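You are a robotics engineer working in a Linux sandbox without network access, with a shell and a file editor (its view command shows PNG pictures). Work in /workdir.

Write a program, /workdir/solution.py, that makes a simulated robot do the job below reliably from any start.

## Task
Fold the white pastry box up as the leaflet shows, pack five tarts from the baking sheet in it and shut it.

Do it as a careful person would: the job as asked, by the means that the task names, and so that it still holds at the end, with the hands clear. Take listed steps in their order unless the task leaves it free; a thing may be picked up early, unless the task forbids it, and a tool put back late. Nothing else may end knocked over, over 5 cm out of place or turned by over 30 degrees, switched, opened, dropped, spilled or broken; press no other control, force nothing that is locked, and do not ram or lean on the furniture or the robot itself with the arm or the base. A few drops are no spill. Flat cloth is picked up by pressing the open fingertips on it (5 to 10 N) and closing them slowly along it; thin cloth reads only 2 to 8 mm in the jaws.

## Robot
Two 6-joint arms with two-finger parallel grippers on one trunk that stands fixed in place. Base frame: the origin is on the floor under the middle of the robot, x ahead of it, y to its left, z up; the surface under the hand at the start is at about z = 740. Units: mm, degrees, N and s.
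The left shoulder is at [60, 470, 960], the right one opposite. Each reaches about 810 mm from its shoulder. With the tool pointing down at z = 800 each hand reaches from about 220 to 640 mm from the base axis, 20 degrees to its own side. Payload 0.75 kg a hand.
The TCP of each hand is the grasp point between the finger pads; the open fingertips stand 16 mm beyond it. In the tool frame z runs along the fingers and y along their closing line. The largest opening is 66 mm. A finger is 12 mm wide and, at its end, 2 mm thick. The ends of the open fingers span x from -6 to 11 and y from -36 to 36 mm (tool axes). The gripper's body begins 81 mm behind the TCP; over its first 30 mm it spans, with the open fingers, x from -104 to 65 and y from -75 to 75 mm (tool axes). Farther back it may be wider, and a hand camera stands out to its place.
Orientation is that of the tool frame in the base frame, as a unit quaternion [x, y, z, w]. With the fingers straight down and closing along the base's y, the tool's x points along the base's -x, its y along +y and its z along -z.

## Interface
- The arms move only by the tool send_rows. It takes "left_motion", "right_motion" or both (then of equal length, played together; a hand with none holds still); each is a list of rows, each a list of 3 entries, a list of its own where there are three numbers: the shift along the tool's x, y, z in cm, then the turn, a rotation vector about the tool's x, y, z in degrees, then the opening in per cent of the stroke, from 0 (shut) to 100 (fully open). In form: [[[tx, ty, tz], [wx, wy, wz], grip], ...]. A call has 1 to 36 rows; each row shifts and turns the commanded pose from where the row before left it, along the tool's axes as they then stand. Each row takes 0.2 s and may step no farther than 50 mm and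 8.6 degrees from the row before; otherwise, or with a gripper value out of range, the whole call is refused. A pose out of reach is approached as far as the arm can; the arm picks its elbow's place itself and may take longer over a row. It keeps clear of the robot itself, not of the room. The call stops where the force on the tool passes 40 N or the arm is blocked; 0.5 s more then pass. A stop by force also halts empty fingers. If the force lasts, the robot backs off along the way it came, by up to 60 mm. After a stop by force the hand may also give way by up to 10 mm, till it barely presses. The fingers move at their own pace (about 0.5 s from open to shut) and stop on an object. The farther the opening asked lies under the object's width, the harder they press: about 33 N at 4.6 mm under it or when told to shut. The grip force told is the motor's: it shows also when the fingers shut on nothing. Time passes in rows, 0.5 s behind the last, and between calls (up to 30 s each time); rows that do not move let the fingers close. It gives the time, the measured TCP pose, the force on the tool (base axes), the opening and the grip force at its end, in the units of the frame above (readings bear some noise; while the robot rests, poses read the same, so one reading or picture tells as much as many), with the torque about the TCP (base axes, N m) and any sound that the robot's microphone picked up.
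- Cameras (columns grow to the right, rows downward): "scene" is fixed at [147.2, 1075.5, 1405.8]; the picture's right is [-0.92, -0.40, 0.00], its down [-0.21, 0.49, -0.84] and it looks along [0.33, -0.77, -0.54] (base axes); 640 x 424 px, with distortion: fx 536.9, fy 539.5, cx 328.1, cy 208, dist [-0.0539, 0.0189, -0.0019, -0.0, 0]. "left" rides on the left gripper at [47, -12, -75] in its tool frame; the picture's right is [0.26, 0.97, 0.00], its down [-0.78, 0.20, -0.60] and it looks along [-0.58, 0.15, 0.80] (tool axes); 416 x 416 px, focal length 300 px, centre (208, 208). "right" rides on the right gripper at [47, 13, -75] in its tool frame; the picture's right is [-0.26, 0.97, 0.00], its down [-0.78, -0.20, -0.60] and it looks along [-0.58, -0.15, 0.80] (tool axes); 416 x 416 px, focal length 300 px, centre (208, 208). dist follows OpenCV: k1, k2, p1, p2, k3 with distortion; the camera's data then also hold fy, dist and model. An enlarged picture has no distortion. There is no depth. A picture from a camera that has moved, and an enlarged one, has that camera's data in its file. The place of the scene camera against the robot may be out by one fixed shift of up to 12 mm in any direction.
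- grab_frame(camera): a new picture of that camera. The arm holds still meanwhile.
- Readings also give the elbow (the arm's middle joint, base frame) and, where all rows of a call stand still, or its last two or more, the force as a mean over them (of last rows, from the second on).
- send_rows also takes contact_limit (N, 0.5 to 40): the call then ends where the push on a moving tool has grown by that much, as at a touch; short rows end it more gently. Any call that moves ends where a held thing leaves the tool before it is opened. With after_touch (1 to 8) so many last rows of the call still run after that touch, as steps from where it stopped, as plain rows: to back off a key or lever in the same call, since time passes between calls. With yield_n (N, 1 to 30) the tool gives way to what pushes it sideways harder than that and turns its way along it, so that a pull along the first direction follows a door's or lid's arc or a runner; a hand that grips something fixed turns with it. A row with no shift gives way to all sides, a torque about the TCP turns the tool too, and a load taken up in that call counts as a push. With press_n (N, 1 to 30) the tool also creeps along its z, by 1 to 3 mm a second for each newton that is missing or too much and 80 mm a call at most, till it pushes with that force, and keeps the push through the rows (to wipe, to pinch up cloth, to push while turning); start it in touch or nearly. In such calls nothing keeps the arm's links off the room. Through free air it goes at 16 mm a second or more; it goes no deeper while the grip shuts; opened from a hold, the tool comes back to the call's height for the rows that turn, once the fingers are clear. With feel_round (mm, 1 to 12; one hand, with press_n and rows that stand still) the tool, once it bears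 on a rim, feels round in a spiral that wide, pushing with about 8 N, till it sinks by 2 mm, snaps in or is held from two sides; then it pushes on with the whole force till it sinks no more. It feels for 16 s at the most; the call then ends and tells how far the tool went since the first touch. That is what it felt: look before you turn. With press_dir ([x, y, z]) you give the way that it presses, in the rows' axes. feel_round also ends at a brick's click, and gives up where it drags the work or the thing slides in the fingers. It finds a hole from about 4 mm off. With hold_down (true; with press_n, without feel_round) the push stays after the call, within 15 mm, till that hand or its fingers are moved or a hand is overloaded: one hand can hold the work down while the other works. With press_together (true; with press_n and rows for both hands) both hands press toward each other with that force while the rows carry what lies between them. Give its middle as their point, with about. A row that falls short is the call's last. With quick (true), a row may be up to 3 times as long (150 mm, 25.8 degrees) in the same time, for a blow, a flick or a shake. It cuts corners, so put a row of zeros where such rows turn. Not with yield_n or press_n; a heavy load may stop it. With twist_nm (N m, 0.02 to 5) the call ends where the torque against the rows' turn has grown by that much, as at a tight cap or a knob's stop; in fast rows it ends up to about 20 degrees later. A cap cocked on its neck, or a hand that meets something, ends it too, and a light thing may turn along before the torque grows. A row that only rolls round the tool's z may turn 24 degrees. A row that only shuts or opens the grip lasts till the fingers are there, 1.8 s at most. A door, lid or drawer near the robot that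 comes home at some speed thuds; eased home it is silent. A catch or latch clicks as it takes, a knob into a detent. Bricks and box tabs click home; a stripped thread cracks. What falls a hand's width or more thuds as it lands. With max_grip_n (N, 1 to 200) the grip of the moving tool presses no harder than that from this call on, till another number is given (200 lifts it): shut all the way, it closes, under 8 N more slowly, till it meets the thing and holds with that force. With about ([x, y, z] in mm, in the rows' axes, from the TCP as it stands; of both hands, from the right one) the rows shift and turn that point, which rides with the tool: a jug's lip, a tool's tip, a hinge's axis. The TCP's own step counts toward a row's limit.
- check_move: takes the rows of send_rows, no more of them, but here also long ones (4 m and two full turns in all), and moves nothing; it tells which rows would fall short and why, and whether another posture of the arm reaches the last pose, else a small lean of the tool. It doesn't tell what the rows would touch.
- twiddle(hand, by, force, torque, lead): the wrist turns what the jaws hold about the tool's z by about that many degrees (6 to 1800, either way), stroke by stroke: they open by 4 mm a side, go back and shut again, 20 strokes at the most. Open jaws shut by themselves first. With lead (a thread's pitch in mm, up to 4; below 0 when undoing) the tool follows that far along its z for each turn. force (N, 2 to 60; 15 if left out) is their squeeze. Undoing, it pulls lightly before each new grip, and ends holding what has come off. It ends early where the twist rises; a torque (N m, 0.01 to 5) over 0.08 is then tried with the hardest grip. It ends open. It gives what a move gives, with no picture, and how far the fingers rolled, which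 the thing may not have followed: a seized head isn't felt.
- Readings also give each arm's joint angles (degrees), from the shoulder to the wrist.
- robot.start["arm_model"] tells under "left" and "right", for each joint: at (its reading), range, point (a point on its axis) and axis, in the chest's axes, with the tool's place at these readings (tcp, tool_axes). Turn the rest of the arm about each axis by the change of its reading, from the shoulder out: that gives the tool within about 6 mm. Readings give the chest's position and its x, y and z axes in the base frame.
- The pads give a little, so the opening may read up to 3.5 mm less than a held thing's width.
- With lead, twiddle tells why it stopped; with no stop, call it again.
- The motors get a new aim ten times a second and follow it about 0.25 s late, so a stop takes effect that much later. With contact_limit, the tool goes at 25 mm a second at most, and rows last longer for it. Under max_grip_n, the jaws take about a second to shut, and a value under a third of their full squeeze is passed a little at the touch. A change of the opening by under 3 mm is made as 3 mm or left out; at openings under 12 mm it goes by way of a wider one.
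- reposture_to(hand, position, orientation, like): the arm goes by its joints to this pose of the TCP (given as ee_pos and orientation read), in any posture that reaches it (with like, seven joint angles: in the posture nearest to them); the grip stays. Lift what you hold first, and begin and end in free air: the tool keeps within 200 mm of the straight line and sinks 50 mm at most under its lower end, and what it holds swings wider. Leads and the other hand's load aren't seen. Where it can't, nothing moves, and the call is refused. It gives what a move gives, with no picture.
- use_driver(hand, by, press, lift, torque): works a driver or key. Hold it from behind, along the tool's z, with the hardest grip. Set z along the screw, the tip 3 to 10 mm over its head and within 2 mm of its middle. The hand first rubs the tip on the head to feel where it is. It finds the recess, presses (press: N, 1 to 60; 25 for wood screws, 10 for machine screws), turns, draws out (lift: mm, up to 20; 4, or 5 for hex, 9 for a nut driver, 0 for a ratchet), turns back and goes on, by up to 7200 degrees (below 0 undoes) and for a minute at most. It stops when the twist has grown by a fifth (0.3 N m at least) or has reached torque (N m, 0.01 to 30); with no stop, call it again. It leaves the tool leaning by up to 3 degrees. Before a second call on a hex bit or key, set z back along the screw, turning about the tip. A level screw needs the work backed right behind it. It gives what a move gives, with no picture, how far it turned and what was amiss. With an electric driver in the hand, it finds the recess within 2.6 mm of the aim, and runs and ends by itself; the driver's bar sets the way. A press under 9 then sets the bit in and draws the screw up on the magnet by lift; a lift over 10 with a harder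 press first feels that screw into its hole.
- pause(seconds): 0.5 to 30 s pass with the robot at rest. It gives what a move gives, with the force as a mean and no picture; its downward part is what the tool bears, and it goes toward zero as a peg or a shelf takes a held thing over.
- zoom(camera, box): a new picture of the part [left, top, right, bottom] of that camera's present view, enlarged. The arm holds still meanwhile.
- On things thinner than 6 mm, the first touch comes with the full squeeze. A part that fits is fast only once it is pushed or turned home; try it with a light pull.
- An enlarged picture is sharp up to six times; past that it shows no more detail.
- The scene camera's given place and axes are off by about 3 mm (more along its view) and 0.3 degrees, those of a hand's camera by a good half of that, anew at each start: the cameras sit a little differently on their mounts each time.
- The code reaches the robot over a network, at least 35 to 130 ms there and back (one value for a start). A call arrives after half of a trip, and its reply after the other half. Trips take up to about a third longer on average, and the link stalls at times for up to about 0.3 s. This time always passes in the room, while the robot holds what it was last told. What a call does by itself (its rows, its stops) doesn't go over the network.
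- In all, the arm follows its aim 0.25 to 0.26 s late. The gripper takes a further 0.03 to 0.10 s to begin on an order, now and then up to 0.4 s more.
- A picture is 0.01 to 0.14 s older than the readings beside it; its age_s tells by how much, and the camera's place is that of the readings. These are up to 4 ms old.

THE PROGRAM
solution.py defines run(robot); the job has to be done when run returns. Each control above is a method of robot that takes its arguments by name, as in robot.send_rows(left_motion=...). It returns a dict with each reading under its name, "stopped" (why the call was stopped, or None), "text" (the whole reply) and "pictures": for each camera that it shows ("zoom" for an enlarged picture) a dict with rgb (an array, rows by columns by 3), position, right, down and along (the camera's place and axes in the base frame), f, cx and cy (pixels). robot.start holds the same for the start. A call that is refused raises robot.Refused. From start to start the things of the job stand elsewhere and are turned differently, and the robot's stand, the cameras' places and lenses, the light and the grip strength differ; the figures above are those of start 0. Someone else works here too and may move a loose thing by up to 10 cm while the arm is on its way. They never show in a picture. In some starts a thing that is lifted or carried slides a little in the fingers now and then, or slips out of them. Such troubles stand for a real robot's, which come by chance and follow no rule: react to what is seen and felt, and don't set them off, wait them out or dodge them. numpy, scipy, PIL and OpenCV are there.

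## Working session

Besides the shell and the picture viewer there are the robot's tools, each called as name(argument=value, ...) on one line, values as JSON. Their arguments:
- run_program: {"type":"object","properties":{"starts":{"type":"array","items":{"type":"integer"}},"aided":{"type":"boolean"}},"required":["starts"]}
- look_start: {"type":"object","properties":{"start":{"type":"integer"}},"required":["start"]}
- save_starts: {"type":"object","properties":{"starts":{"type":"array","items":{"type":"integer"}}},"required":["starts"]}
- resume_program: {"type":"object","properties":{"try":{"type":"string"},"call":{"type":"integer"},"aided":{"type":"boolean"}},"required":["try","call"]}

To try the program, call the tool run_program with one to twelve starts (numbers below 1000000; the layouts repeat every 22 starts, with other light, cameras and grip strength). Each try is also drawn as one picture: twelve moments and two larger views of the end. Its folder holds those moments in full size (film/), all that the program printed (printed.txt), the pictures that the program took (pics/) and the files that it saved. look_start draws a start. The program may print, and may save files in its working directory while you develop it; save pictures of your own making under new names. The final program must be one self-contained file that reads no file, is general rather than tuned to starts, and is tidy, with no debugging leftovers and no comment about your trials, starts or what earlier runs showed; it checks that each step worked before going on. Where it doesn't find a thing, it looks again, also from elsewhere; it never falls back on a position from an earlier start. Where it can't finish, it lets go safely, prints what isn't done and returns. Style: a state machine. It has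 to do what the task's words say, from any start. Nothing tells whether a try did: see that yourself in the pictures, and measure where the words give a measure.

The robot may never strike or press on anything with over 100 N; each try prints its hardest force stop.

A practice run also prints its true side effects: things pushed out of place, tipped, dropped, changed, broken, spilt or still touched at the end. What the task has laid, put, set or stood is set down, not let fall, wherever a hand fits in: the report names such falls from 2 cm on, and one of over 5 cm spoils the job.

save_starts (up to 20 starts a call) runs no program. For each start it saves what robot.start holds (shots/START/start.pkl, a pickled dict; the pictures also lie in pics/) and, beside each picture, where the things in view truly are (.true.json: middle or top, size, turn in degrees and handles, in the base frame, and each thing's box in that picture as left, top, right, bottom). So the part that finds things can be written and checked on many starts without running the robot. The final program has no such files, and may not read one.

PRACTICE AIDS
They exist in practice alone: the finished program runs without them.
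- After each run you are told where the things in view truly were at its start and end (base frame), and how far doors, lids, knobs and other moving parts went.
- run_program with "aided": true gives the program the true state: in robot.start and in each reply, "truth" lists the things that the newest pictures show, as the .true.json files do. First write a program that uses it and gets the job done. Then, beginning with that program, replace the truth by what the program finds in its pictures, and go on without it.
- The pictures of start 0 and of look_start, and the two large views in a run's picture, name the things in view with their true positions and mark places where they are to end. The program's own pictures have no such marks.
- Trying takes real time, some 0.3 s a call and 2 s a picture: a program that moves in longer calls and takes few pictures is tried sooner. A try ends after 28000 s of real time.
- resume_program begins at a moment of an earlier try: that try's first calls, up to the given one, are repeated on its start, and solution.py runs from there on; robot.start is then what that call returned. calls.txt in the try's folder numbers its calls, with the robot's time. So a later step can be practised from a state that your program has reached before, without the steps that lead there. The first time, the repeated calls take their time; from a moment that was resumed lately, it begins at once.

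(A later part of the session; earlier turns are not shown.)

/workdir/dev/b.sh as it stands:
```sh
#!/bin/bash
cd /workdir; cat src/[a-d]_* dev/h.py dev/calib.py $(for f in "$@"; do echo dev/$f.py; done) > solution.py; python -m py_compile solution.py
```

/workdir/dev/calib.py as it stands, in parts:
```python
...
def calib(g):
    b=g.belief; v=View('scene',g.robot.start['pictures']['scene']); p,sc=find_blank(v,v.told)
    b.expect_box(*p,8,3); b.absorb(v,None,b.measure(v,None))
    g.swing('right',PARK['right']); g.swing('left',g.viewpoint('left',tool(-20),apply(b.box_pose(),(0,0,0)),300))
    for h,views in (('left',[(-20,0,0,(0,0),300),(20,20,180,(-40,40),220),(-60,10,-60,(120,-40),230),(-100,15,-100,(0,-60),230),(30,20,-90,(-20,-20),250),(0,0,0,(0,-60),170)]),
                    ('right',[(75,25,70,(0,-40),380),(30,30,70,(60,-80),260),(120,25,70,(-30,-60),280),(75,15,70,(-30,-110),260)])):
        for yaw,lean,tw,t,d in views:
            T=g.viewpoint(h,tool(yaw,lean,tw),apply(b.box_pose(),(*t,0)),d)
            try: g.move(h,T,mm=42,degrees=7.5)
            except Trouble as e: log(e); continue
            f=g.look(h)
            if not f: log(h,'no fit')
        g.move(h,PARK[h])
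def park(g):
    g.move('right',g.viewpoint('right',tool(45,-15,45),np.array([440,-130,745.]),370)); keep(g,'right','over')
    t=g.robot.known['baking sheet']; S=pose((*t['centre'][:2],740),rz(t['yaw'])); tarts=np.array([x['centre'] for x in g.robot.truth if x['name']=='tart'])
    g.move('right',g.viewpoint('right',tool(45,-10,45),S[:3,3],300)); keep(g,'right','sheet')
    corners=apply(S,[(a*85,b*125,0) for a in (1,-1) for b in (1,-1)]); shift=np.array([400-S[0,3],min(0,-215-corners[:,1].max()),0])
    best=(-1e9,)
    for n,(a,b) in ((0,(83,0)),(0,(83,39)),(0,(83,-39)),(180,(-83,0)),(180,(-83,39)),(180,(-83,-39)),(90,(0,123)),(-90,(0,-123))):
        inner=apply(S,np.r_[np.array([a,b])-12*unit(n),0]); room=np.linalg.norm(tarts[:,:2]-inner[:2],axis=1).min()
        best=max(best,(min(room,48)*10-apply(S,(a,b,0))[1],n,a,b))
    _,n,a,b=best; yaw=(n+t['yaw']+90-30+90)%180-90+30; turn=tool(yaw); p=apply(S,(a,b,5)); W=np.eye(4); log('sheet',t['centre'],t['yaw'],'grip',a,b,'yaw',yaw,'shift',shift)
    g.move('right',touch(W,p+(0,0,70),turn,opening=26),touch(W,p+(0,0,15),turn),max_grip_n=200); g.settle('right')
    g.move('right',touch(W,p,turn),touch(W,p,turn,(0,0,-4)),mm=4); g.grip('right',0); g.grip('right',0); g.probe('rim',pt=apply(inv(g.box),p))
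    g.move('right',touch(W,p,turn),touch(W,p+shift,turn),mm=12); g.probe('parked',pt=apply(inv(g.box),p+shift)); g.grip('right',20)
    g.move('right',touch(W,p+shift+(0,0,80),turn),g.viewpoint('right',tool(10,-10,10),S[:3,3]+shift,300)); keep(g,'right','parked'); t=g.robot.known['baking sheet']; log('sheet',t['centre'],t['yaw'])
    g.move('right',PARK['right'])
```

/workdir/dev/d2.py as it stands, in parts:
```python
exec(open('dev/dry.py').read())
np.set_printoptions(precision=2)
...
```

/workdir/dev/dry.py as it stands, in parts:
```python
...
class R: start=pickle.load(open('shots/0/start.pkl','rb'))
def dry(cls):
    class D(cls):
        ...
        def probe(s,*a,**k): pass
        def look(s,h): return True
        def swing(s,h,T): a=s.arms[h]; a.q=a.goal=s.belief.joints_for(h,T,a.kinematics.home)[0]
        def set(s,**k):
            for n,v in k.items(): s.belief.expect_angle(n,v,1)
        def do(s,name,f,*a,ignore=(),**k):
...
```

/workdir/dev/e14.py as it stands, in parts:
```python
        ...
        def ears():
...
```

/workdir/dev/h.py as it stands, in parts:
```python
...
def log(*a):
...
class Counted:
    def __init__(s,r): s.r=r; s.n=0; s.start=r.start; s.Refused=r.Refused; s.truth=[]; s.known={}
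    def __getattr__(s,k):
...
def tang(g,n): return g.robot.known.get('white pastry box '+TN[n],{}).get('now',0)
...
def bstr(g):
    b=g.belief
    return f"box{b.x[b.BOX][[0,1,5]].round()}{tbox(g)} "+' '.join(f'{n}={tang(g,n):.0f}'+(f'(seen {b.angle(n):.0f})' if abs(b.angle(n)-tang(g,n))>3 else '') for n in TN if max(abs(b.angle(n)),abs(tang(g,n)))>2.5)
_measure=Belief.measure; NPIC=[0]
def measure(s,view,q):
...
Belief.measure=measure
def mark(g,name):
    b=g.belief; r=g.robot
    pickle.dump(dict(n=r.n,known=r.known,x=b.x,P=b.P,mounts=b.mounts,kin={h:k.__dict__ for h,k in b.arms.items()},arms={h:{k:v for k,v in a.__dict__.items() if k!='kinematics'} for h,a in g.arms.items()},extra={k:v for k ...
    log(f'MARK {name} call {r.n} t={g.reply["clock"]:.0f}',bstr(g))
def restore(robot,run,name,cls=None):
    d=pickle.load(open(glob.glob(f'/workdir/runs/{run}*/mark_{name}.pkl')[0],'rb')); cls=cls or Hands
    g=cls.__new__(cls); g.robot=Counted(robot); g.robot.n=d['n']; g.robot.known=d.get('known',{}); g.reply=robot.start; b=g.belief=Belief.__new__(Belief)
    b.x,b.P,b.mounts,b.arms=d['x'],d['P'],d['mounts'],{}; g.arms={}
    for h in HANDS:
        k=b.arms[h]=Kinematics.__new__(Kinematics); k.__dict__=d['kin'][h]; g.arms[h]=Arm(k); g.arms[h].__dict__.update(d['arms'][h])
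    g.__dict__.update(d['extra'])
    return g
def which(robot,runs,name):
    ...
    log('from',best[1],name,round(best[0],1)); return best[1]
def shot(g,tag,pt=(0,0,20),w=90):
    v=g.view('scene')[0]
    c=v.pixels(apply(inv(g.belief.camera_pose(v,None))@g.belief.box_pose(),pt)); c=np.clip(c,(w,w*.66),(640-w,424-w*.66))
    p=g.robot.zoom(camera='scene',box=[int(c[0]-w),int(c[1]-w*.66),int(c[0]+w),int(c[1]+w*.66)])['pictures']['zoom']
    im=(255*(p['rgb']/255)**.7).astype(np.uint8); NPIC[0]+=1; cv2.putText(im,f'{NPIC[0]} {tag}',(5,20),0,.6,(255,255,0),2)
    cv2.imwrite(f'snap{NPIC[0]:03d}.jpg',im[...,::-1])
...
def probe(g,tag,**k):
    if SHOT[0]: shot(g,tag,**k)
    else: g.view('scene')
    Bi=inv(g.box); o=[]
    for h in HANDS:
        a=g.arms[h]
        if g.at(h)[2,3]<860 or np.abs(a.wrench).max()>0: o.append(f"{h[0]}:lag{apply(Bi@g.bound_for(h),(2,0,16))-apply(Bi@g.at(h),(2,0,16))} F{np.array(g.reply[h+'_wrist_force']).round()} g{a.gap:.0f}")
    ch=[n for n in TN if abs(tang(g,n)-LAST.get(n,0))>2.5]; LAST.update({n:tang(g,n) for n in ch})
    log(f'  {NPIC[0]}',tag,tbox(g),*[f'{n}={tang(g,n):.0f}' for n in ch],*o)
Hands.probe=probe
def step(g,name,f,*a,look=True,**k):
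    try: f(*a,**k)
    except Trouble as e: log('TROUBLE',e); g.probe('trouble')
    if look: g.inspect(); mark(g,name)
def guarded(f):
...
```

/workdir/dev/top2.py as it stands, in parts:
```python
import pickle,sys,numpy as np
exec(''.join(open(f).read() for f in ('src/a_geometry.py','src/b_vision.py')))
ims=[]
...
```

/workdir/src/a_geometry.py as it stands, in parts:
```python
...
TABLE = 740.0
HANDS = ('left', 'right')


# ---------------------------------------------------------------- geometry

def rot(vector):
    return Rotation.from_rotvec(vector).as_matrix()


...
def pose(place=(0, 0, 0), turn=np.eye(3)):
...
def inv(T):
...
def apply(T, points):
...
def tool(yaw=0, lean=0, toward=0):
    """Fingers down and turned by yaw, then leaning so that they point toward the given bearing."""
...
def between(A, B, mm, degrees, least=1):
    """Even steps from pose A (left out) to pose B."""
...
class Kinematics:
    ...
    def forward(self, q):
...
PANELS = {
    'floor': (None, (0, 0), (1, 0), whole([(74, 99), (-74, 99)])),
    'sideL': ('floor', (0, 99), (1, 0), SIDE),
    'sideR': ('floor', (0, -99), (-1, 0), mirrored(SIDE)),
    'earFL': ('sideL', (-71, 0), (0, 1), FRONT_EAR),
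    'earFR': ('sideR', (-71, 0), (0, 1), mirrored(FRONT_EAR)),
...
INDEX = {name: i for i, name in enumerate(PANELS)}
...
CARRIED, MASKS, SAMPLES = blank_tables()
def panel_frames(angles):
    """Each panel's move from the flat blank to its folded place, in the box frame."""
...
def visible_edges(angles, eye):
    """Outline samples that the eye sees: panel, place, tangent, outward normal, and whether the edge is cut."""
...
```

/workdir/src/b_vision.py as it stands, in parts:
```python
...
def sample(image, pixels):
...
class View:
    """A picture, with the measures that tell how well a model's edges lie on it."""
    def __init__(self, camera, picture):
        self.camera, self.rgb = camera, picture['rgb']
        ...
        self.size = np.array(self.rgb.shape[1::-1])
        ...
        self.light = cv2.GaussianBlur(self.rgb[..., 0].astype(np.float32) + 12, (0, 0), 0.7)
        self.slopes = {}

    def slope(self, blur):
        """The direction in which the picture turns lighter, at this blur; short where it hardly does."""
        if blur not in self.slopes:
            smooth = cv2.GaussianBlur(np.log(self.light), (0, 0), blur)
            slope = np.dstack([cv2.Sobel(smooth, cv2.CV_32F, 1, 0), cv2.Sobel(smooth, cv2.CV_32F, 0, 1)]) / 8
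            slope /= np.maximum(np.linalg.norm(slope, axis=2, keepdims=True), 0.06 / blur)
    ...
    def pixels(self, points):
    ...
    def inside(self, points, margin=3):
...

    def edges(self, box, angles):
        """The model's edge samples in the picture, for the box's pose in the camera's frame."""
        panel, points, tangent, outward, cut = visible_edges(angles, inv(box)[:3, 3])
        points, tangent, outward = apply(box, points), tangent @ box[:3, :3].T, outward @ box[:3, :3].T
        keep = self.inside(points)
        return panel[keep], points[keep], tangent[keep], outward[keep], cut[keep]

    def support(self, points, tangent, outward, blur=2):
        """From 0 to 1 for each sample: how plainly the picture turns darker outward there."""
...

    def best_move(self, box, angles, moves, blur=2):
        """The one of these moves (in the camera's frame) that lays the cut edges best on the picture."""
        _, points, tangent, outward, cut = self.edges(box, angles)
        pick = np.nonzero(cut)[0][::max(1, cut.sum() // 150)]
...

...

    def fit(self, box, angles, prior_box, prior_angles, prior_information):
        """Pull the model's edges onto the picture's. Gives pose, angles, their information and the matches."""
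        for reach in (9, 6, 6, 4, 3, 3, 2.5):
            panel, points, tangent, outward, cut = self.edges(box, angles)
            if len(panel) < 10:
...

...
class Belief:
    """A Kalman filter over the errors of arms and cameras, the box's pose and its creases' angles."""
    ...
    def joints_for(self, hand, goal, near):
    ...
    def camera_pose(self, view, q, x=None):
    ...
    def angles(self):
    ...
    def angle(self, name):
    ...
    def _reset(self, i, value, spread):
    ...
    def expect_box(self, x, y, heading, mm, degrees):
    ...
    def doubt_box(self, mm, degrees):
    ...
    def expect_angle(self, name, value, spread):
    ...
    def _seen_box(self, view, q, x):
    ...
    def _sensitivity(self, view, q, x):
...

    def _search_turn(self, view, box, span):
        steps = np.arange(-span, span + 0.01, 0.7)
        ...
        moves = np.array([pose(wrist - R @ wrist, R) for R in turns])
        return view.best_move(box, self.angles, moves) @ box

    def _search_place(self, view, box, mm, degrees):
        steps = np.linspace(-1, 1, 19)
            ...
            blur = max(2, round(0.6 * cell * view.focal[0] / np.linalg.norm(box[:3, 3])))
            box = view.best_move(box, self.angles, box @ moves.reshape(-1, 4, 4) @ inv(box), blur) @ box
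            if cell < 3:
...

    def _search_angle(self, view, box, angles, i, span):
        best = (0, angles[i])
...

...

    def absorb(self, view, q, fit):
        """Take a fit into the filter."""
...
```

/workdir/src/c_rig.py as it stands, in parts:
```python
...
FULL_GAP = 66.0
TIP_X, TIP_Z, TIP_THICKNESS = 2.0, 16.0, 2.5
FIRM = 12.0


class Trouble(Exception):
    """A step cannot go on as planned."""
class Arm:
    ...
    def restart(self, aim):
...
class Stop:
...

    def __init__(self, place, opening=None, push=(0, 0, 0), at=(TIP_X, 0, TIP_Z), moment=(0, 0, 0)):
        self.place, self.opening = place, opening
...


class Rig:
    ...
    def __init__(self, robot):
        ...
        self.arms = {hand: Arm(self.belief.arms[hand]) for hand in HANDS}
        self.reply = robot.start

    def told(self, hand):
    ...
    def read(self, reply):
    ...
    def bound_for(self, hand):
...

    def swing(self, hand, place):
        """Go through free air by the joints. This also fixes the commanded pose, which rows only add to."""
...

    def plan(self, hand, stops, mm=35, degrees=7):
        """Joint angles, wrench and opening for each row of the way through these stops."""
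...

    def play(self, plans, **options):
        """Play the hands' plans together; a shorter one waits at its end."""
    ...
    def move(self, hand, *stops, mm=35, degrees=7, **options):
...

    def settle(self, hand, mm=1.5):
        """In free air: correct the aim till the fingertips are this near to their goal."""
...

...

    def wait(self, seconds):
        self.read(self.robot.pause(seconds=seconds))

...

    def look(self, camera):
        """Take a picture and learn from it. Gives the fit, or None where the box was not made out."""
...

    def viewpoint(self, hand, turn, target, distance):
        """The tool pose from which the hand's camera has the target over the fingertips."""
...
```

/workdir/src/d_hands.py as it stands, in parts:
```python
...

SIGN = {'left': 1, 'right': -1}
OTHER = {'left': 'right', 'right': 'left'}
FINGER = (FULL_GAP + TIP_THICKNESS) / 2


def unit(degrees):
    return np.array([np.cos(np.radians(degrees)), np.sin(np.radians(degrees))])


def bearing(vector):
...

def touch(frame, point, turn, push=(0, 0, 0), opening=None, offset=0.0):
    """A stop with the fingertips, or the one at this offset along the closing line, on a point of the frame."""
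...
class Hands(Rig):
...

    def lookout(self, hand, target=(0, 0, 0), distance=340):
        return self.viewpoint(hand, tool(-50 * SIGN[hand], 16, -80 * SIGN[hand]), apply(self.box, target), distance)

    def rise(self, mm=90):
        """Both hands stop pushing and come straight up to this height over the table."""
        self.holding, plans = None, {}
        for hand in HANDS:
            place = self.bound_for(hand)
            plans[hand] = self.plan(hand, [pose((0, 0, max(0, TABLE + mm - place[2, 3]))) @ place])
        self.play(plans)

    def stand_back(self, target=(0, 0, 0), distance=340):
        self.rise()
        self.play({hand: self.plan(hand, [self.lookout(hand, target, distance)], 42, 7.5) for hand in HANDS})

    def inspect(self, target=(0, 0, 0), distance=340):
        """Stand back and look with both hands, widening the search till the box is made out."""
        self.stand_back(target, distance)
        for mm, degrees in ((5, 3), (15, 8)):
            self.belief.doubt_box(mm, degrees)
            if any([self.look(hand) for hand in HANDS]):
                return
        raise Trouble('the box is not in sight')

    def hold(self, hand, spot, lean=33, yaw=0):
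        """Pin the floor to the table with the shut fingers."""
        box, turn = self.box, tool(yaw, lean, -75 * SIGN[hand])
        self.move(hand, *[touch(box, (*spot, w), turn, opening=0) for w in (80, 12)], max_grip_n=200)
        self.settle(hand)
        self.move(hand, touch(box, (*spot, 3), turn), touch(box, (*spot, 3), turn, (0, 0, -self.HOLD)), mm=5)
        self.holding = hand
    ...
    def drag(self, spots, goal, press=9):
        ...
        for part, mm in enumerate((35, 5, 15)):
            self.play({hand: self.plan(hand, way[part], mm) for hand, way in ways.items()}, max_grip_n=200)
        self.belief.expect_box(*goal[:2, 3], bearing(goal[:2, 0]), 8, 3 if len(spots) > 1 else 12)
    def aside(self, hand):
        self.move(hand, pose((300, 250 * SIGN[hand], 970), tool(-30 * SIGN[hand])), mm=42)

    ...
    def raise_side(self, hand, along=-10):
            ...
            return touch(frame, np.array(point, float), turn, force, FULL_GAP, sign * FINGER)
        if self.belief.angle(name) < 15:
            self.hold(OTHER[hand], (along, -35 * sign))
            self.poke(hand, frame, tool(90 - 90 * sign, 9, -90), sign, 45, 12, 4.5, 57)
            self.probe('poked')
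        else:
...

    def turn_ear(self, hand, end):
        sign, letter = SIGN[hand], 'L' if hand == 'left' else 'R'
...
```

View /workdir/dev/v.png

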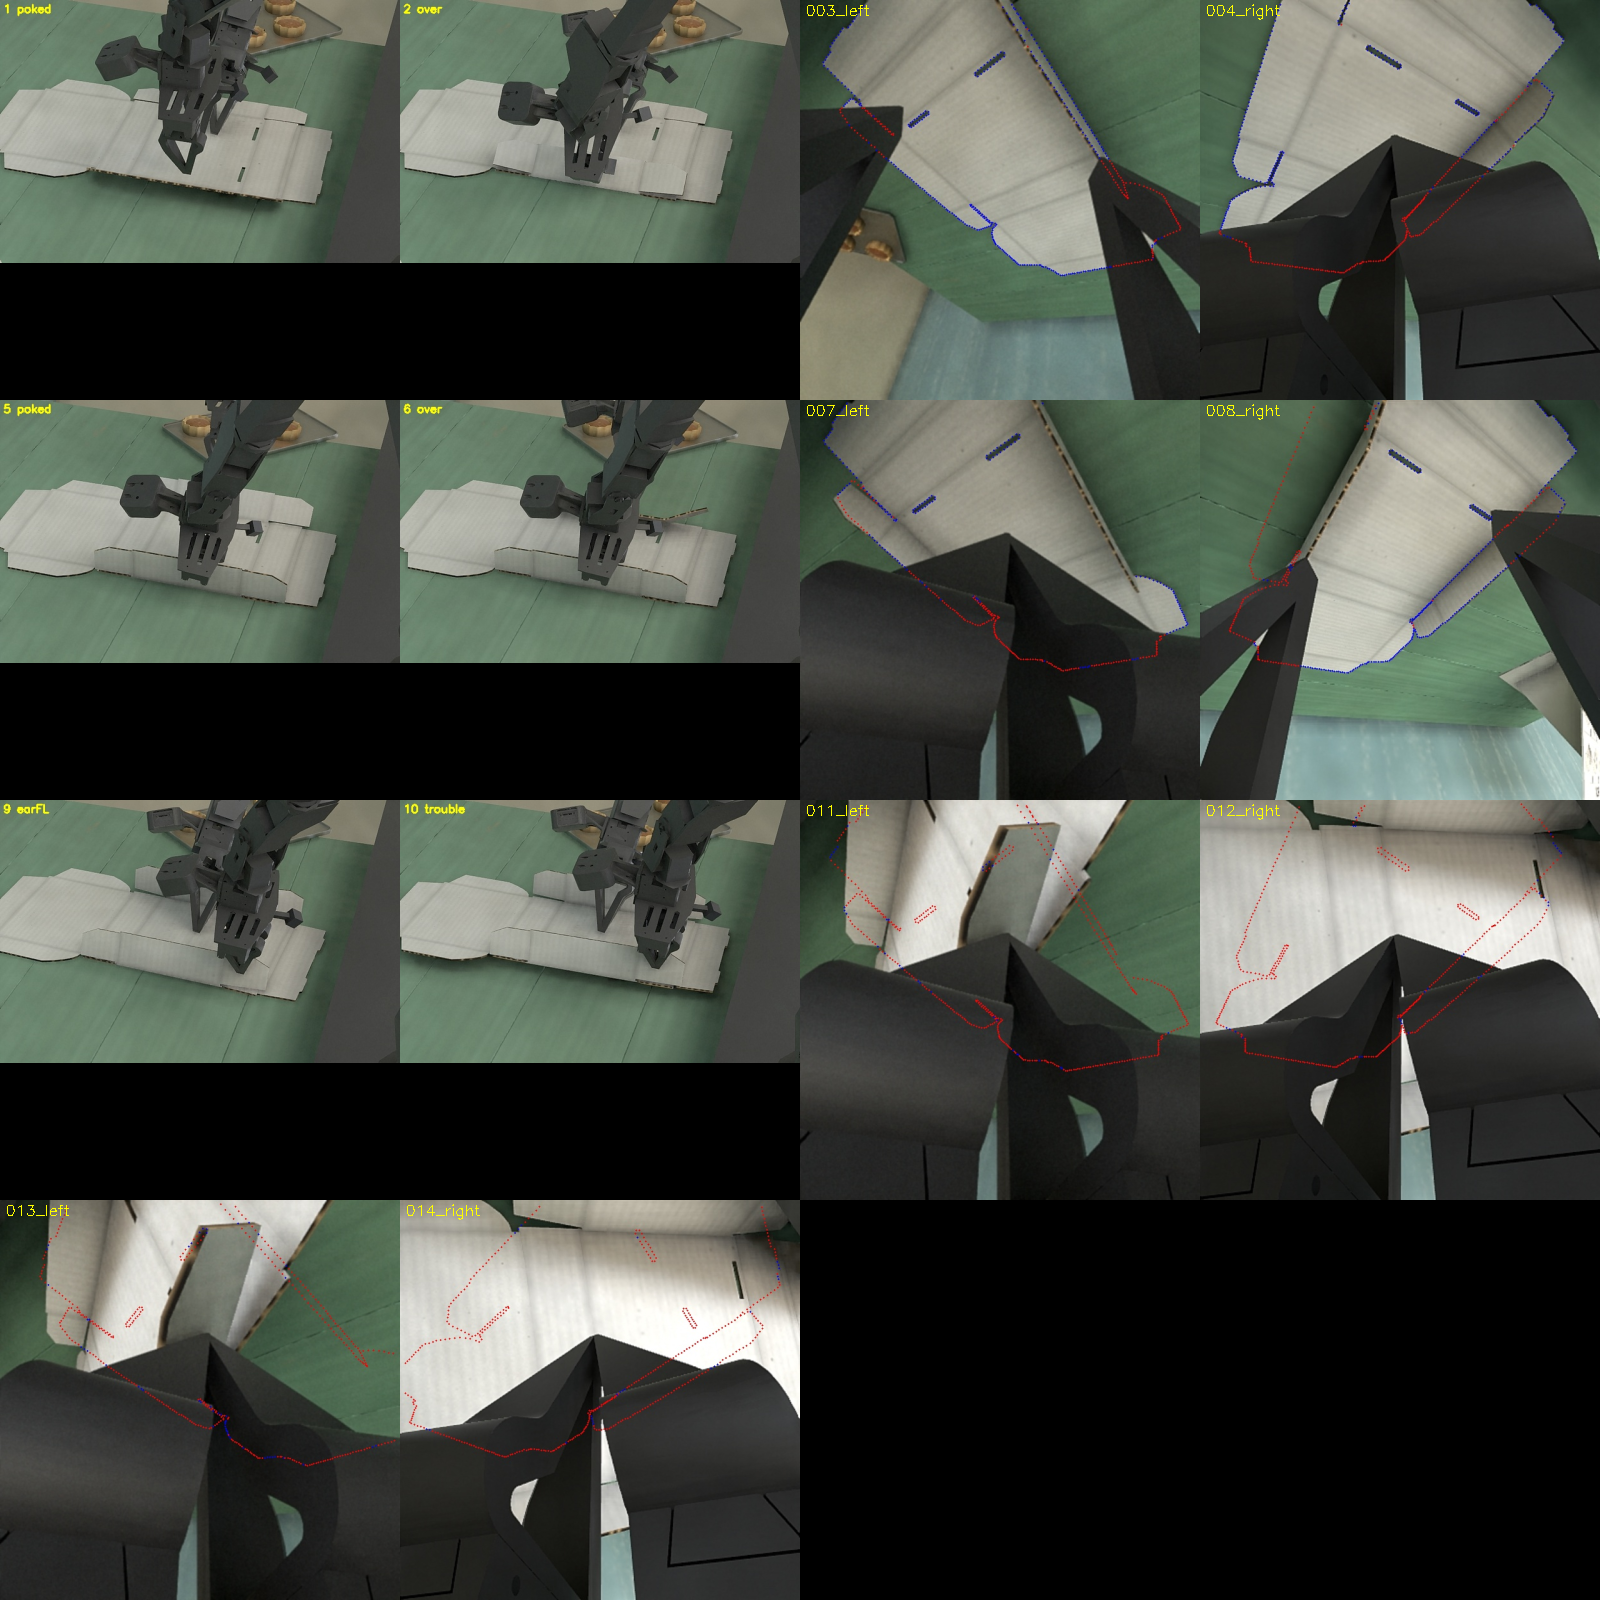

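```bash
cd /workdir
python - <<'E'
s=open('src/b_vision.py').read()
s=s.replace("""        self.slopes = {}

""","""        self.slopes = {}
        soft = cv2.GaussianBlur(self.rgb.astype(np.float32), (0, 0), 1.2) + 8
        self.green = np.float32(np.log(soft[..., 1] ** 2 / (soft[..., 0] * soft[..., 2])) > 0.33)
        dark = np.uint8(soft.max(2) < 0.3 * np.percentile(soft[..., 0], 97))
        self.dark = np.float32(cv2.dilate(cv2.erode(dark, np.ones((7, 7))), np.ones((13, 13))))

""")
s=s.replace('''    def edges(self, box, angles):
        """The model's edge samples in the picture, for the box's pose in the camera's frame."""
        panel, points, tangent, outward, cut = visible_edges(angles, inv(box)[:3, 3])
        points, tangent, outward = apply(box, points), tangent @ box[:3, :3].T, outward @ box[:3, :3].T
        keep = self.inside(points)
''','''    def edges(self, box, angles, skip=()):
        """The model's edge samples in the picture, for the box's pose in the camera's frame.

        Panels that hang on the creases in skip are left out, and so is what the dark hands hide.
        """
        panel, points, tangent, outward, cut = visible_edges(angles, inv(box)[:3, 3])
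        points, tangent, outward = apply(box, points), tangent @ box[:3, :3].T, outward @ box[:3, :3].T
        keep = self.inside(points) & ~CARRIED[panel][:, list(skip)].any(1)
        keep[keep] = sample(self.dark, self.pixels(points[None, keep]))[0] < 0.5 if keep.any() else False
''')
s=s.replace('''    def best_move(self, box, angles, moves, blur=2):
        """The one of these moves (in the camera's frame) that lays the cut edges best on the picture."""
        _, points, tangent, outward, cut = self.edges(box, angles)''','''    def evidence(self, box, angles, crease):
        """How much the picture speaks for the panels on this crease: edges for them, bare table against."""
        panel, points, tangent, outward, cut = self.edges(box, angles)
        own = cut & CARRIED[panel, crease]
        if not own.any():
            return 0.0
        bare = sample(self.green, self.pixels((points - 5 * outward)[None, own]))
        return (self.support(points[None, own], tangent[None, own], outward[None, own]) - 0.2 - bare).sum()

    def best_move(self, box, angles, moves, skip, blur=2):
        """The one of these moves (in the camera's frame) that lays the cut edges best on the picture."""
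        _, points, tangent, outward, cut = self.edges(box, angles, skip)''')
s=s.replace("def fit(self, box, angles, prior_box, prior_angles, prior_information):","def fit(self, box, prior_box, prior_angles, prior_information, skip):")
s=s.replace("""        for reach in (9, 6, 6, 4, 3, 3, 2.5):
            panel, points, tangent, outward, cut = self.edges(box, angles)""","""        angles = prior_angles
        for reach in (9, 6, 6, 4, 3, 3, 2.5):
            panel, points, tangent, outward, cut = self.edges(box, angles, skip)""")
s=s.replace("def _search_turn(self, view, box, span):","def _search_turn(self, view, box, span, skip):").replace("view.best_move(box, self.angles, moves) @ box","view.best_move(box, self.angles, moves, skip) @ box")
s=s.replace("def _search_place(self, view, box, mm, degrees):","def _search_place(self, view, box, mm, degrees, skip):").replace("@ inv(box), blur) @ box","@ inv(box), skip, blur) @ box")
a=s.index("    def _search_angle("); b=s.index("    def absorb(")
s=s[:a]+'''    def _doubtful(self):
        return np.nonzero(np.diag(self.P)[self.ANGLES] > 4 ** 2)[0]

    def _search_angle(self, shots, boxes, i):
        """The angle of one crease that all pictures together speak for most, with that evidence."""
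        span = 2 * np.sqrt(np.diag(self.P)[self.ANGLES][i])
        values = self.angles[i] + np.linspace(-span, span, int(span / 1.2) + 1)
        scores = [sum(view.evidence(box, np.where(np.arange(len(PANELS)) == i, value, self.angles), i)
                      for (view, _), box in zip(shots, boxes)) for value in values]
        best = np.argmax(scores - 2 * ((values - self.angles[i]) / span) ** 2)
        return values[best], scores[best]

    def measure(self, view, q):
        """Fit the box to a picture, leaving out the panels that are in doubt. Gives None if it does not fit."""
        box = prior = self._seen_box(view, q, self.x)
        H = self._sensitivity(view, q, self.x)
        S = H @ self.P @ H.T + np.diag(self.VIEW_NOISE ** 2)
        spread, skip = np.sqrt(np.diag(self.P))[self.BOX], self._doubtful()
        tilt = np.degrees(np.sqrt(np.diag(H[3:6, :36] @ self.P[:36, :36] @ H[3:6, :36].T))).max()
        if tilt > 1.2:
            box = self._search_turn(view, box, 8.4, skip)
        elif spread[:2].max() > 3.5:
            box = self._search_place(view, box, 2 * spread[:2].max(), 2 * spread[5], skip)
        fit = view.fit(box, prior, self.angles.copy(), np.linalg.inv(S), skip)
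        return fit if fit and fit.matched.sum() >= max(25, 0.5 * len(fit.matched)) else None

    def survey(self, shots):
        """Learn from pictures of one moment: first the box's place, then the creases in doubt.

        Gives the number of pictures that fit. A crease that none of them shows stays in doubt.
        """
        def learn():
            fitting = 0
            for view, q in shots:
                fit = self.measure(view, q)
                if fit:
                    self.absorb(view, q, fit)
                    fitting += 1
            return fitting
        fitting, doubtful = learn(), self._doubtful()
        if fitting and len(doubtful):
            boxes = [self._seen_box(view, q, self.x) for view, q in shots]
            for i in doubtful:
                value, evidence = self._search_angle(shots, boxes, i)
                if evidence > 4:
                    self._reset(self.ANGLES.start + i, value, 3)
            learn()
        return fitting

    def sure(self, name):
        return INDEX[name] not in self._doubtful()

'''+s[b:]
open('src/b_vision.py','w').write(s)

s=open('src/c_rig.py').read()
a=s.index("    def look("); b=s.index("    def viewpoint(")
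s=s[:a]+'''    def close_up(self, target, radius):
        """An enlarged picture from the scene camera of a ball round this point."""
        place = apply(inv(self.belief.camera_pose(self.scene, None)), target)
        half = radius * self.scene.focal[0] / place[2] * self.scene.size / self.scene.size[0]
        middle = np.clip(self.scene.pixels(place), half, self.scene.size - half)
        reply = self.robot.zoom(camera='scene', box=np.r_[middle - half, middle + half].astype(int).tolist())
        return View('scene', reply['pictures']['zoom']), None

    def look(self, camera):
        """Take a picture and learn from it. Tells whether the box was made out."""
        return self.belief.survey([self.view(camera)]) > 0

'''+s[b:]
s=s.replace("        self.reply = robot.start\n","        self.reply, self.scene = robot.start, View('scene', robot.start['pictures']['scene'])\n")
open('src/c_rig.py','w').write(s)
E
python - <<'E'
import json,glob,pickle,numpy as np
fs=sorted(glob.glob('/workdir/runs/037*/pics/*.json')); print([f.split('/')[-1] for f in fs][:12])
for f in fs:
    if 'true' not in f and ('zoom' in f or 'scene' in f): print(f.split('/')[-1],open(f).read()[:600].replace('\n','').replace('  ',''))
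E
```

```text
['093_right.json', '102_scene.json', '103_zoom.json', '109_scene.json', '110_zoom.json', '115_left.json', '116_right.json', '124_scene.json', '125_zoom.json', '131_scene.json', '132_zoom.json', '136_left.json']
102_scene.json {"position": [144.3, 1161.6, 1443.3], "right": [-0.9397, -0.3419, 0.0], "down": [-0.2168, 0.596, -0.7732], "along": [0.2644, -0.7266, -0.6342], "f": 437.7, "cx": 328.1, "cy": 208.0, "fy": 439.8, "dist": [-0.0539, 0.0189, -0.0019, -0.0, 0], "model": "radial", "age_s": 0.089}
103_zoom.json {"position": [144.3, 1161.6, 1443.3], "right": [-0.9397, -0.3419, 0.0], "down": [-0.2168, 0.596, -0.7732], "along": [0.2644, -0.7266, -0.6342], "f": 1544.6, "cx": 149.1, "cy": 451.6, "age_s": 0.092}
109_scene.json {"position": [144.3, 1161.6, 1443.3], "right": [-0.9397, -0.3419, 0.0], "down": [-0.2168, 0.596, -0.7732], "along": [0.2644, -0.7266, -0.6342], "f": 437.7, "cx": 328.1, "cy": 208.0, "fy": 439.8, "dist": [-0.0539, 0.0189, -0.0019, -0.0, 0], "model": "radial", "age_s": 0.088}
110_zoom.json {"position": [144.3, 1161.6, 1443.3], "right": [-0.9397, -0.3419, 0.0], "down": [-0.2168, 0.596, -0.7732], "along": [0.2644, -0.7266, -0.6342], "f": 1544.6, "cx": 149.1, "cy": 451.6, "age_s": 0.081}
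124_scene.json {"position": [144.3, 1161.6, 1443.3], "right": [-0.9397, -0.3419, 0.0], "down": [-0.2168, 0.596, -0.7732], "along": [0.2644, -0.7266, -0.6342], "f": 437.7, "cx": 328.1, "cy": 208.0, "fy": 439.8, "dist": [-0.0539, 0.0189, -0.0019, -0.0, 0], "model": "radial", "age_s": 0.087}
125_zoom.json {"position": [144.3, 1161.6, 1443.3], "right": [-0.9397, -0.3419, 0.0], "down": [-0.2168, 0.596, -0.7732], "along": [0.2644, -0.7266, -0.6342], "f": 1544.6, "cx": 141.9, "cy": 456.8, "age_s": 0.09}
131_scene.json {"position": [144.3, 1161.6, 1443.3], "right": [-0.9397, -0.3419, 0.0], "down": [-0.2168, 0.596, -0.7732], "along": [0.2644, -0.7266, -0.6342], "f": 437.7, "cx": 328.1, "cy": 208.0, "fy": 439.8, "dist": [-0.0539, 0.0189, -0.0019, -0.0, 0], "model": "radial", "age_s": 0.05}
132_zoom.json {"position": [144.3, 1161.6, 1443.3], "right": [-0.9397, -0.3419, 0.0], "down": [-0.2168, 0.596, -0.7732], "along": [0.2644, -0.7266, -0.6342], "f": 1544.6, "cx": 141.9, "cy": 456.8, "age_s": 0.053}
146_scene.json {"position": [144.3, 1161.6, 1443.3], "right": [-0.9397, -0.3419, 0.0], "down": [-0.2168, 0.596, -0.7732], "along": [0.2644, -0.7266, -0.6342], "f": 437.7, "cx": 328.1, "cy": 208.0, "fy": 439.8, "dist": [-0.0539, 0.0189, -0.0019, -0.0, 0], "model": "radial", "age_s": 0.056}
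147_zoom.json {"position": [144.3, 1161.6, 1443.3], "right": [-0.9397, -0.3419, 0.0], "down": [-0.2168, 0.596, -0.7732], "along": [0.2644, -0.7266, -0.6342], "f": 1543.9, "cx": 131.3, "cy": 449.7, "age_s": 0.106}
149_scene.json {"position": [144.3, 1161.6, 1443.3], "right": [-0.9397, -0.3419, 0.0], "down": [-0.2168, 0.596, -0.7732], "along": [0.2644, -0.7266, -0.6342], "f": 437.7, "cx": 328.1, "cy": 208.0, "fy": 439.8, "dist": [-0.0539, 0.0189, -0.0019, -0.0, 0], "model": "radial", "age_s": 0.079}
150_zoom.json {"position": [144.3, 1161.6, 1443.3], "right": [-0.9397, -0.3419, 0.0], "down": [-0.2168, 0.596, -0.7732], "along": [0.2644, -0.7266, -0.6342], "f": 1543.9, "cx": 131.3, "cy": 449.7, "age_s": 0.082}
```

```bash
cd /workdir && python - <<'E'
s=open('src/b_vision.py').read()
s=s.replace("dark = np.uint8(soft.max(2) < 0.3 * np.percentile(soft[..., 0], 97))","dark = np.uint8((soft.max(2) < 0.36 * np.percentile(soft[..., 0], 97)) & (self.green == 0))")
open('src/b_vision.py','w').write(s)
E
cat > dev/m1.py <<'E'
import glob,json,sys,pickle
exec(''.join(open(f).read() for f in sorted(glob.glob('src/[ab]_*'))))
ims=[]
fs=[f for f in sorted(glob.glob('runs/037*/pics/*.png')) if f.split('/')[-1][:3] in('125','136','137','115')]+[sorted(glob.glob(f'runs/{r}/pics/*_{c}.png'))[k] for r in ('025_start8','025_start9','017_start4','030_start11') for c,k in (('left',3),('scene',0))]
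for f in fs:
    p=json.load(open(f[:-4]+'.json')); p['rgb']=cv2.imread(f)[...,::-1].copy(); v=View('x',p); im=v.rgb.copy()
    im[v.dark>0]=im[v.dark>0]//2+(90,0,0); im[v.green>0]=im[v.green>0]//2+(0,0,110); ims.append(cv2.resize(im,(330,270))); print(v.size,end=' ')
cv2.imwrite('dev/v.png',np.vstack([np.hstack(ims[i:i+4]) for i in range(0,len(ims),4)])[...,::-1])
E
python dev/m1.py
```

```text
[416 416] [640 422] [416 416] [416 416] [416 416] [640 424] [416 416] [640 424] [416 416] [640 424] [416 416] [640 424] 
```

View /workdir/dev/v.png

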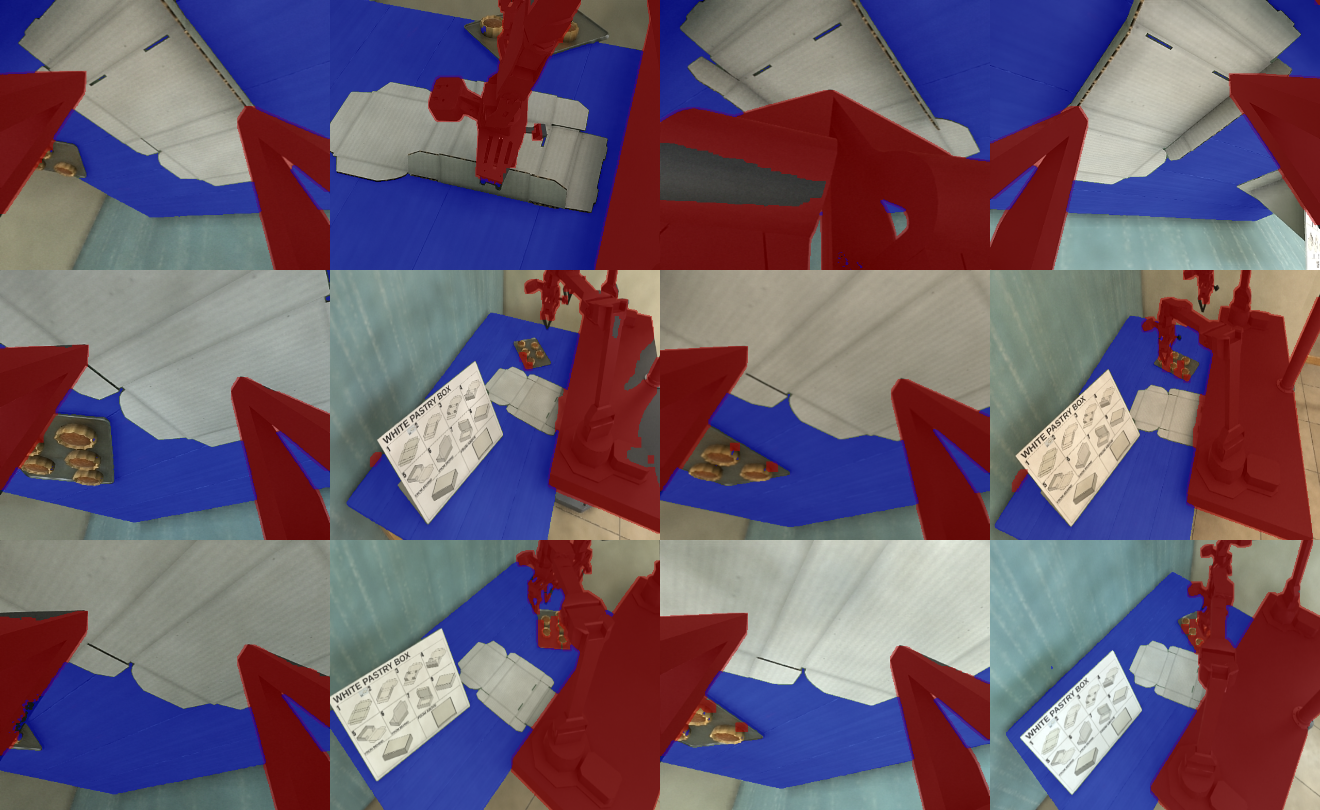

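```bash
cd /workdir && python - <<'E'
s=open('src/c_rig.py').read()
a=s.index("    def swing("); b=s.index("    def plan(")
s=s[:a]+'''    def posture(self, hand, place):
        """The joint angles for a pose, with the wrist the usual way round."""
        here = place[:2, 3] - (60, 470 * SIGN[hand])
        found = []
        for forearm, roll in ((0, 0), (0, 120), (0, -120), (70, -60), (-70, 60), (70, 90), (-70, -90)):
            seed = np.radians([-bearing(here), 30, 90, forearm, 55, roll])
            q, miss = self.belief.joints_for(hand, place, seed)
            found.append((max(miss, 1), abs(q[3]) > 2.2, tuple(q)))
            if found[-1][:2] == (1, False):
                break
        miss, _, q = min(found)
        if miss > 2:
            raise Trouble(f'the {hand} hand does not reach {place[:3, 3].round()}')
        return np.array(q)

    def swing(self, hand, place):
        """Let the robot find its way through free air. This also fixes the commanded pose, which rows only add to."""
        arm, q = self.arms[hand], self.posture(hand, place)
        aim = arm.kinematics.forward(q)
        self.read(self.robot.reposture_to(hand=hand, position=aim[:3, 3].tolist(),
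                                          orientation=Rotation.from_matrix(aim[:3, :3]).as_quat().tolist(),
                                          like=np.insert(np.degrees(q), 2, 0).tolist()))
        arm.restart(aim)

    def travel(self, places, opening=None, **options):
        """Bring the hands through free air to these poses, turning all joints evenly."""
        plans = {}
        for hand, place in places.items():
            arm, end = self.arms[hand], self.posture(hand, place)
            way = [arm.kinematics.forward(q) for q in np.linspace(arm.goal, end, 9)]
            count = 8 * max(len(between(a, b, 0.42, 0.075)) for a, b in zip(way, way[1:])) // 100 + 1
            plans[hand] = [(q, np.zeros(6), arm.opening if opening is None else opening)
                           for q in np.linspace(arm.goal, end, count + 1)[1:]]
        self.play(plans, **options)

'''+s[b:]
a=s.index("    def settle("); b=s.index("    def wait(")
s=s[:a]+'''    def together(self, ways, mm=35, degrees=7, **options):
        self.play({hand: self.plan(hand, stops, mm, degrees) for hand, stops in ways.items()}, **options)

    def settle(self, *hands, mm=1.5):
        """In free air: correct the aim till the fingertips are this near to their goal."""
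        for _ in range(3):
            off = {hand: self.arms[hand] for hand in hands
                   if np.linalg.norm(apply(self.at(hand), TIP) - apply(self.bound_for(hand), TIP)) > mm}
            if not off:
                return
            for arm in off.values():
                arm.trim = arm.trim + 0.7 * np.clip(arm.goal - arm.q, -0.03, 0.03)
            self.play({hand: [(arm.goal, arm.wrench, arm.opening)] for hand, arm in off.items()})

    def grip(self, hands, opening, rows=1, **options):
        self.play({hand: [(self.arms[hand].goal, self.arms[hand].wrench, opening)] * rows for hand in hands}, **options)

'''+s[b:]
s=s.replace("TIP_X, TIP_Z, TIP_THICKNESS = 2.0, 16.0, 2.5\n","TIP_X, TIP_Z, TIP_THICKNESS = 2.0, 16.0, 2.5\nTIP = np.array([TIP_X, 0, TIP_Z])\n").replace("at=(TIP_X, 0, TIP_Z)","at=TIP")
open('src/c_rig.py','w').write(s)

s=open('src/d_hands.py').read()
a=s.index("def unit("); b=s.index("def touch(")
helpers=s[a:b]; s=s[:a]+s[b:]
s=s.replace("SIGN = {'left': 1, 'right': -1}\nOTHER = {'left': 'right', 'right': 'left'}\n","")
g=open('src/a_geometry.py').read()
g=g.replace("HANDS = ('left', 'right')\n","HANDS = ('left', 'right')\nSIGN = {'left': 1, 'right': -1}\nOTHER = {'left': 'right', 'right': 'left'}\n").replace("def rot(vector):",helpers+"def rot(vector):")
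open('src/a_geometry.py','w').write(g)
a=s.index("    def lookout("); b=s.index("    def hold(")
s=s[:a]+'''    def rise(self, mm=90):
        """Both hands stop pushing and come straight up to this height over the table."""
        self.holding = None
        places = {hand: self.bound_for(hand) for hand in HANDS}
        self.together({hand: [pose((0, 0, max(0, TABLE + mm - place[2, 3]))) @ place] for hand, place in places.items()})

    def inspect(self, target=(0, 0, 0), distance=330):
        """Stand back and look with all cameras, widening the search till the box is made out."""
        self.rise()
        target = apply(self.box, target)
        self.travel({'left': self.viewpoint('left', tool(-15, 10, -15), target, distance),
                     'right': self.viewpoint('right', tool(105, 14, 90), target, distance)}, FULL_GAP, max_grip_n=200)
        shots = [self.view('left'), self.view('right'), self.close_up(target, 260)]
        for mm, degrees in ((6, 3), (15, 8)):
            self.belief.doubt_box(mm, degrees)
            if self.belief.survey(shots) > 1:
                return
        raise Trouble('the box is not in sight')

    def grasp(self, name, tip, way, flip=1, back=0.0, opening=None, **angles):
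        """A stop with the fingers on both faces of a panel, pointing along it to a place given in the flat blank."""
        folded = np.array([angles.get(other, self.belief.angle(other)) for other in PANELS])
        z, y = np.r_[unit(way), 0], np.array([0, 0, flip])
        turn = np.array([np.cross(y, z), y, z]).T
        return touch(self.box @ panel_frames(folded)[INDEX[name]], np.r_[tip, 0] - back * z, turn, opening=opening)

'''+s[b:]
s=s.replace("""        self.move(hand, *[touch(box, (*spot, w), turn, opening=0) for w in (80, 12)], max_grip_n=200)
""","""        self.travel({hand: touch(box, (*spot, 110), turn).place}, 0, max_grip_n=200)
        self.move(hand, touch(box, (*spot, 12), turn))
""")
s=s.replace("self.play({hand: self.plan(hand, way[part], mm) for hand, way in ways.items()}, max_grip_n=200)","self.together({hand: way[part] for hand, way in ways.items()}, mm, max_grip_n=200)")
s=s.replace("self.move(hand, pose((300, 250 * SIGN[hand], 970), tool(-30 * SIGN[hand])), mm=42)","self.travel({hand: pose((300, 270 * SIGN[hand], 970), tool(-30 * SIGN[hand]))})")
s=s.replace("""        if self.belief.angle(name) < 15:
            self.hold(OTHER[hand], (along, -35 * sign))
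""","""        self.aside(hand)
        self.hold(OTHER[hand], (along, -32 * sign), 28)
        if self.belief.angle(name) < 15:
""").replace("""        else:
            self.hold(OTHER[hand], (along, -35 * sign))
""","")
a=s.index("    def turn_ear(")
s=s[:a]+'''    def turn_ears(self, ears):
        """Pinch two ears at opposite corners; each hand turns its ear in while the other steadies the box."""
        def at(hand, angle, back=0, opening=None):
            tip = (106 if 'B' in ears[hand] else -106, 126.5 * SIGN[hand])
            return self.grasp(ears[hand], tip, -90 * SIGN[hand], 1, back, opening, **{ears[hand]: angle})
        angles = {hand: self.belief.angle(ears[hand]) for hand in HANDS}
        self.travel({hand: at(hand, angles[hand], 95).place for hand in HANDS}, 28)
        self.together({hand: [at(hand, angles[hand], 24)] for hand in HANDS})
        self.settle(*HANDS, mm=2.5)
        self.together({hand: [at(hand, angles[hand])] for hand in HANDS}, 10)
        self.grip(HANDS, 0)
        self.probe('pinched')
        for hand in HANDS:
            if angles[hand] < 72:
                self.move(hand, *[at(hand, a) for a in np.linspace(angles[hand], 156, 24)], degrees=8)
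                self.wait(5)
                self.probe(ears[hand])
                self.move(hand, *[at(hand, a) for a in np.linspace(149, 86, 10)], degrees=8)
                angles[hand] = 86
                self.belief.expect_angle(ears[hand], 50, 28)
        self.grip(HANDS, 24)
        self.together({hand: [at(hand, angles[hand], 70)] for hand in HANDS}, 20)
'''
open('src/d_hands.py','w').write(s)

s=open('dev/h.py').read()
a=s.index("_measure=Belief"); b=s.index("def mark(")
s=s[:a]+'''_survey=Belief.survey; NPIC=[0]; G=[None]
def overlay(b,shots,h=480):
    ims=[]
    for v,q in shots:
        k=h/v.size[1]; im=cv2.resize((255*(v.rgb/255)**.8).astype(np.uint8),None,fx=k,fy=k,interpolation=cv2.INTER_AREA); _,p,t,o,c=v.edges(b._seen_box(v,q,b.x),b.angles)
        for px in v.pixels(p): cv2.circle(im,tuple(int(a) for a in (px+.5)*k),1,(255,0,0),-1)
        ims.append(im[:h])
    return np.hstack(ims)[...,::-1]
def survey(s,shots):
    NPIC[0]+=1
    if len(shots)>1: pickle.dump(dict(x=s.x.copy(),P=s.P.copy(),mounts=s.mounts,kin={h:k.__dict__ for h,k in s.arms.items()},known=G[0].known,shots=[(v.camera,dict(rgb=v.rgb,position=v.told[:3,3],right=v.told[:3,0],down=v.told[:3,1],along=v.told[:3,2],f=v.focal[0],fy=v.focal[1],cx=v.centre[0]+.5,cy=v.centre[1]+.5),q) for v,q in shots]),open(f'survey{NPIC[0]:03d}.pkl','wb'))
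    n=_survey(s,shots); cv2.imwrite(f'fit{NPIC[0]:03d}.jpg',overlay(s,shots))
    if n<len(shots): log(f'   survey {NPIC[0]}: {n} of {len(shots)} fit')
    return n
Belief.survey=survey
'''+s[b:]
s=s.replace("s.truth=[]; s.known={}","s.truth=[]; s.known={}; G[0]=s")
s=s.replace("if k not in('robot','belief','arms','reply')}","if k not in('robot','belief','arms','reply','scene')}")
s=s.replace("    g.__dict__.update(d['extra'])\n","    g.__dict__.update(d['extra']); g.scene=View('scene',g.robot.grab_frame(camera='scene')['pictures']['scene'])\n")
a=s.index("def shot("); b=s.index("LAST={}")
s=s[:a]+'''def shot(g,tag,pt=(0,0,30),w=170):
    v=g.close_up(apply(g.box,pt),w)[0]
    im=(255*(v.rgb/255)**.7).astype(np.uint8); NPIC[0]+=1; cv2.putText(im,f'{NPIC[0]} {tag}',(5,20),0,.6,(255,255,0),2)
    cv2.imwrite(f'snap{NPIC[0]:03d}.jpg',im[...,::-1])
'''+s[b:]
s=s.replace("    if SHOT[0]: shot(g,tag,**k)\n    else: g.view('scene')\n","    if SHOT[0]: shot(g,tag,**k)\n    g.robot.grab_frame(camera='scene')\n")
s=s.replace("f'(seen {b.angle(n):.0f})' if abs(b.angle(n)-tang(g,n))>3 else ''","f'(seen {b.angle(n):.0f}{\"\" if b.sure(n) else \"?\"})' if abs(b.angle(n)-tang(g,n))>3 or not b.sure(n) else ''")
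s=s.replace("""def step(g,name,f,*a,look=True,**k):
    try: f(*a,**k)
    except Trouble as e: log('TROUBLE',e); g.probe('trouble')
    if look: g.inspect(); mark(g,name)""","""def step(g,name,f,*a,look=(),**k):
    try: f(*a,**k)
    except Trouble as e: log('TROUBLE',e); g.probe('trouble')
    g.inspect(*look); mark(g,name)""")
open('dev/h.py','w').write(s)
s=open('dev/calib.py').read()
s=s.replace("b.absorb(v,None,b.measure(v,None))","b.survey([(v,None)])").replace("g.grip('right',0); g.grip('right',0)","g.grip(['right'],0,2)").replace("g.grip('right',20)","g.grip(['right'],20)")
open('dev/calib.py','w').write(s)
s=open('dev/dry.py').read()
s=s.replace("        def look(s,h): return True\n","        def look(s,h): return True\n        def view(s,h): pass\n        def close_up(s,*a): pass\n").replace("g=D();","g=D(); g.belief.survey=lambda shots:3;").replace("s.belief.joints_for(h,T,a.kinematics.home)[0]","s.posture(h,T)")
open('dev/dry.py','w').write(s)
E
cat > dev/d1.py <<'E'
exec(open('dev/dry.py').read())
g=dry(Hands); g.belief.expect_box(385,30,0,1,1); g.do('look',g.inspect)
for h in HANDS:
    g.do('side',g.raise_side,h); g.set(**{'side'+h[0].upper():82}); g.do('look',g.inspect)
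E4=('earFL','earFR','earBL','earBR')
for e in (dict(left='earFL',right='earBR'),dict(left='earBL',right='earFR')):
    g.do('ears',g.turn_ears,e,ignore=E4); g.set(**{n:85 for n in e.values()}); g.do('look',g.inspect)
E
python dev/d1.py
```

```text
look [13] hands=32@13 
side [149] -jstep=-16@76l hands=49@67 
look [22] hands=26@21 
side [144] -jstep=-17@71r hands=40@1 card=14@21lsideL 
look [23] hands=32@22 
ears [153] limit=11@96rj1 hands=10@110 card=6@53lsideL 
look [13] hands=18@9 
ears [30] hands=1@8 the left hand does not reach [483. 117. 787.]
look [25] hands=1@14 
```

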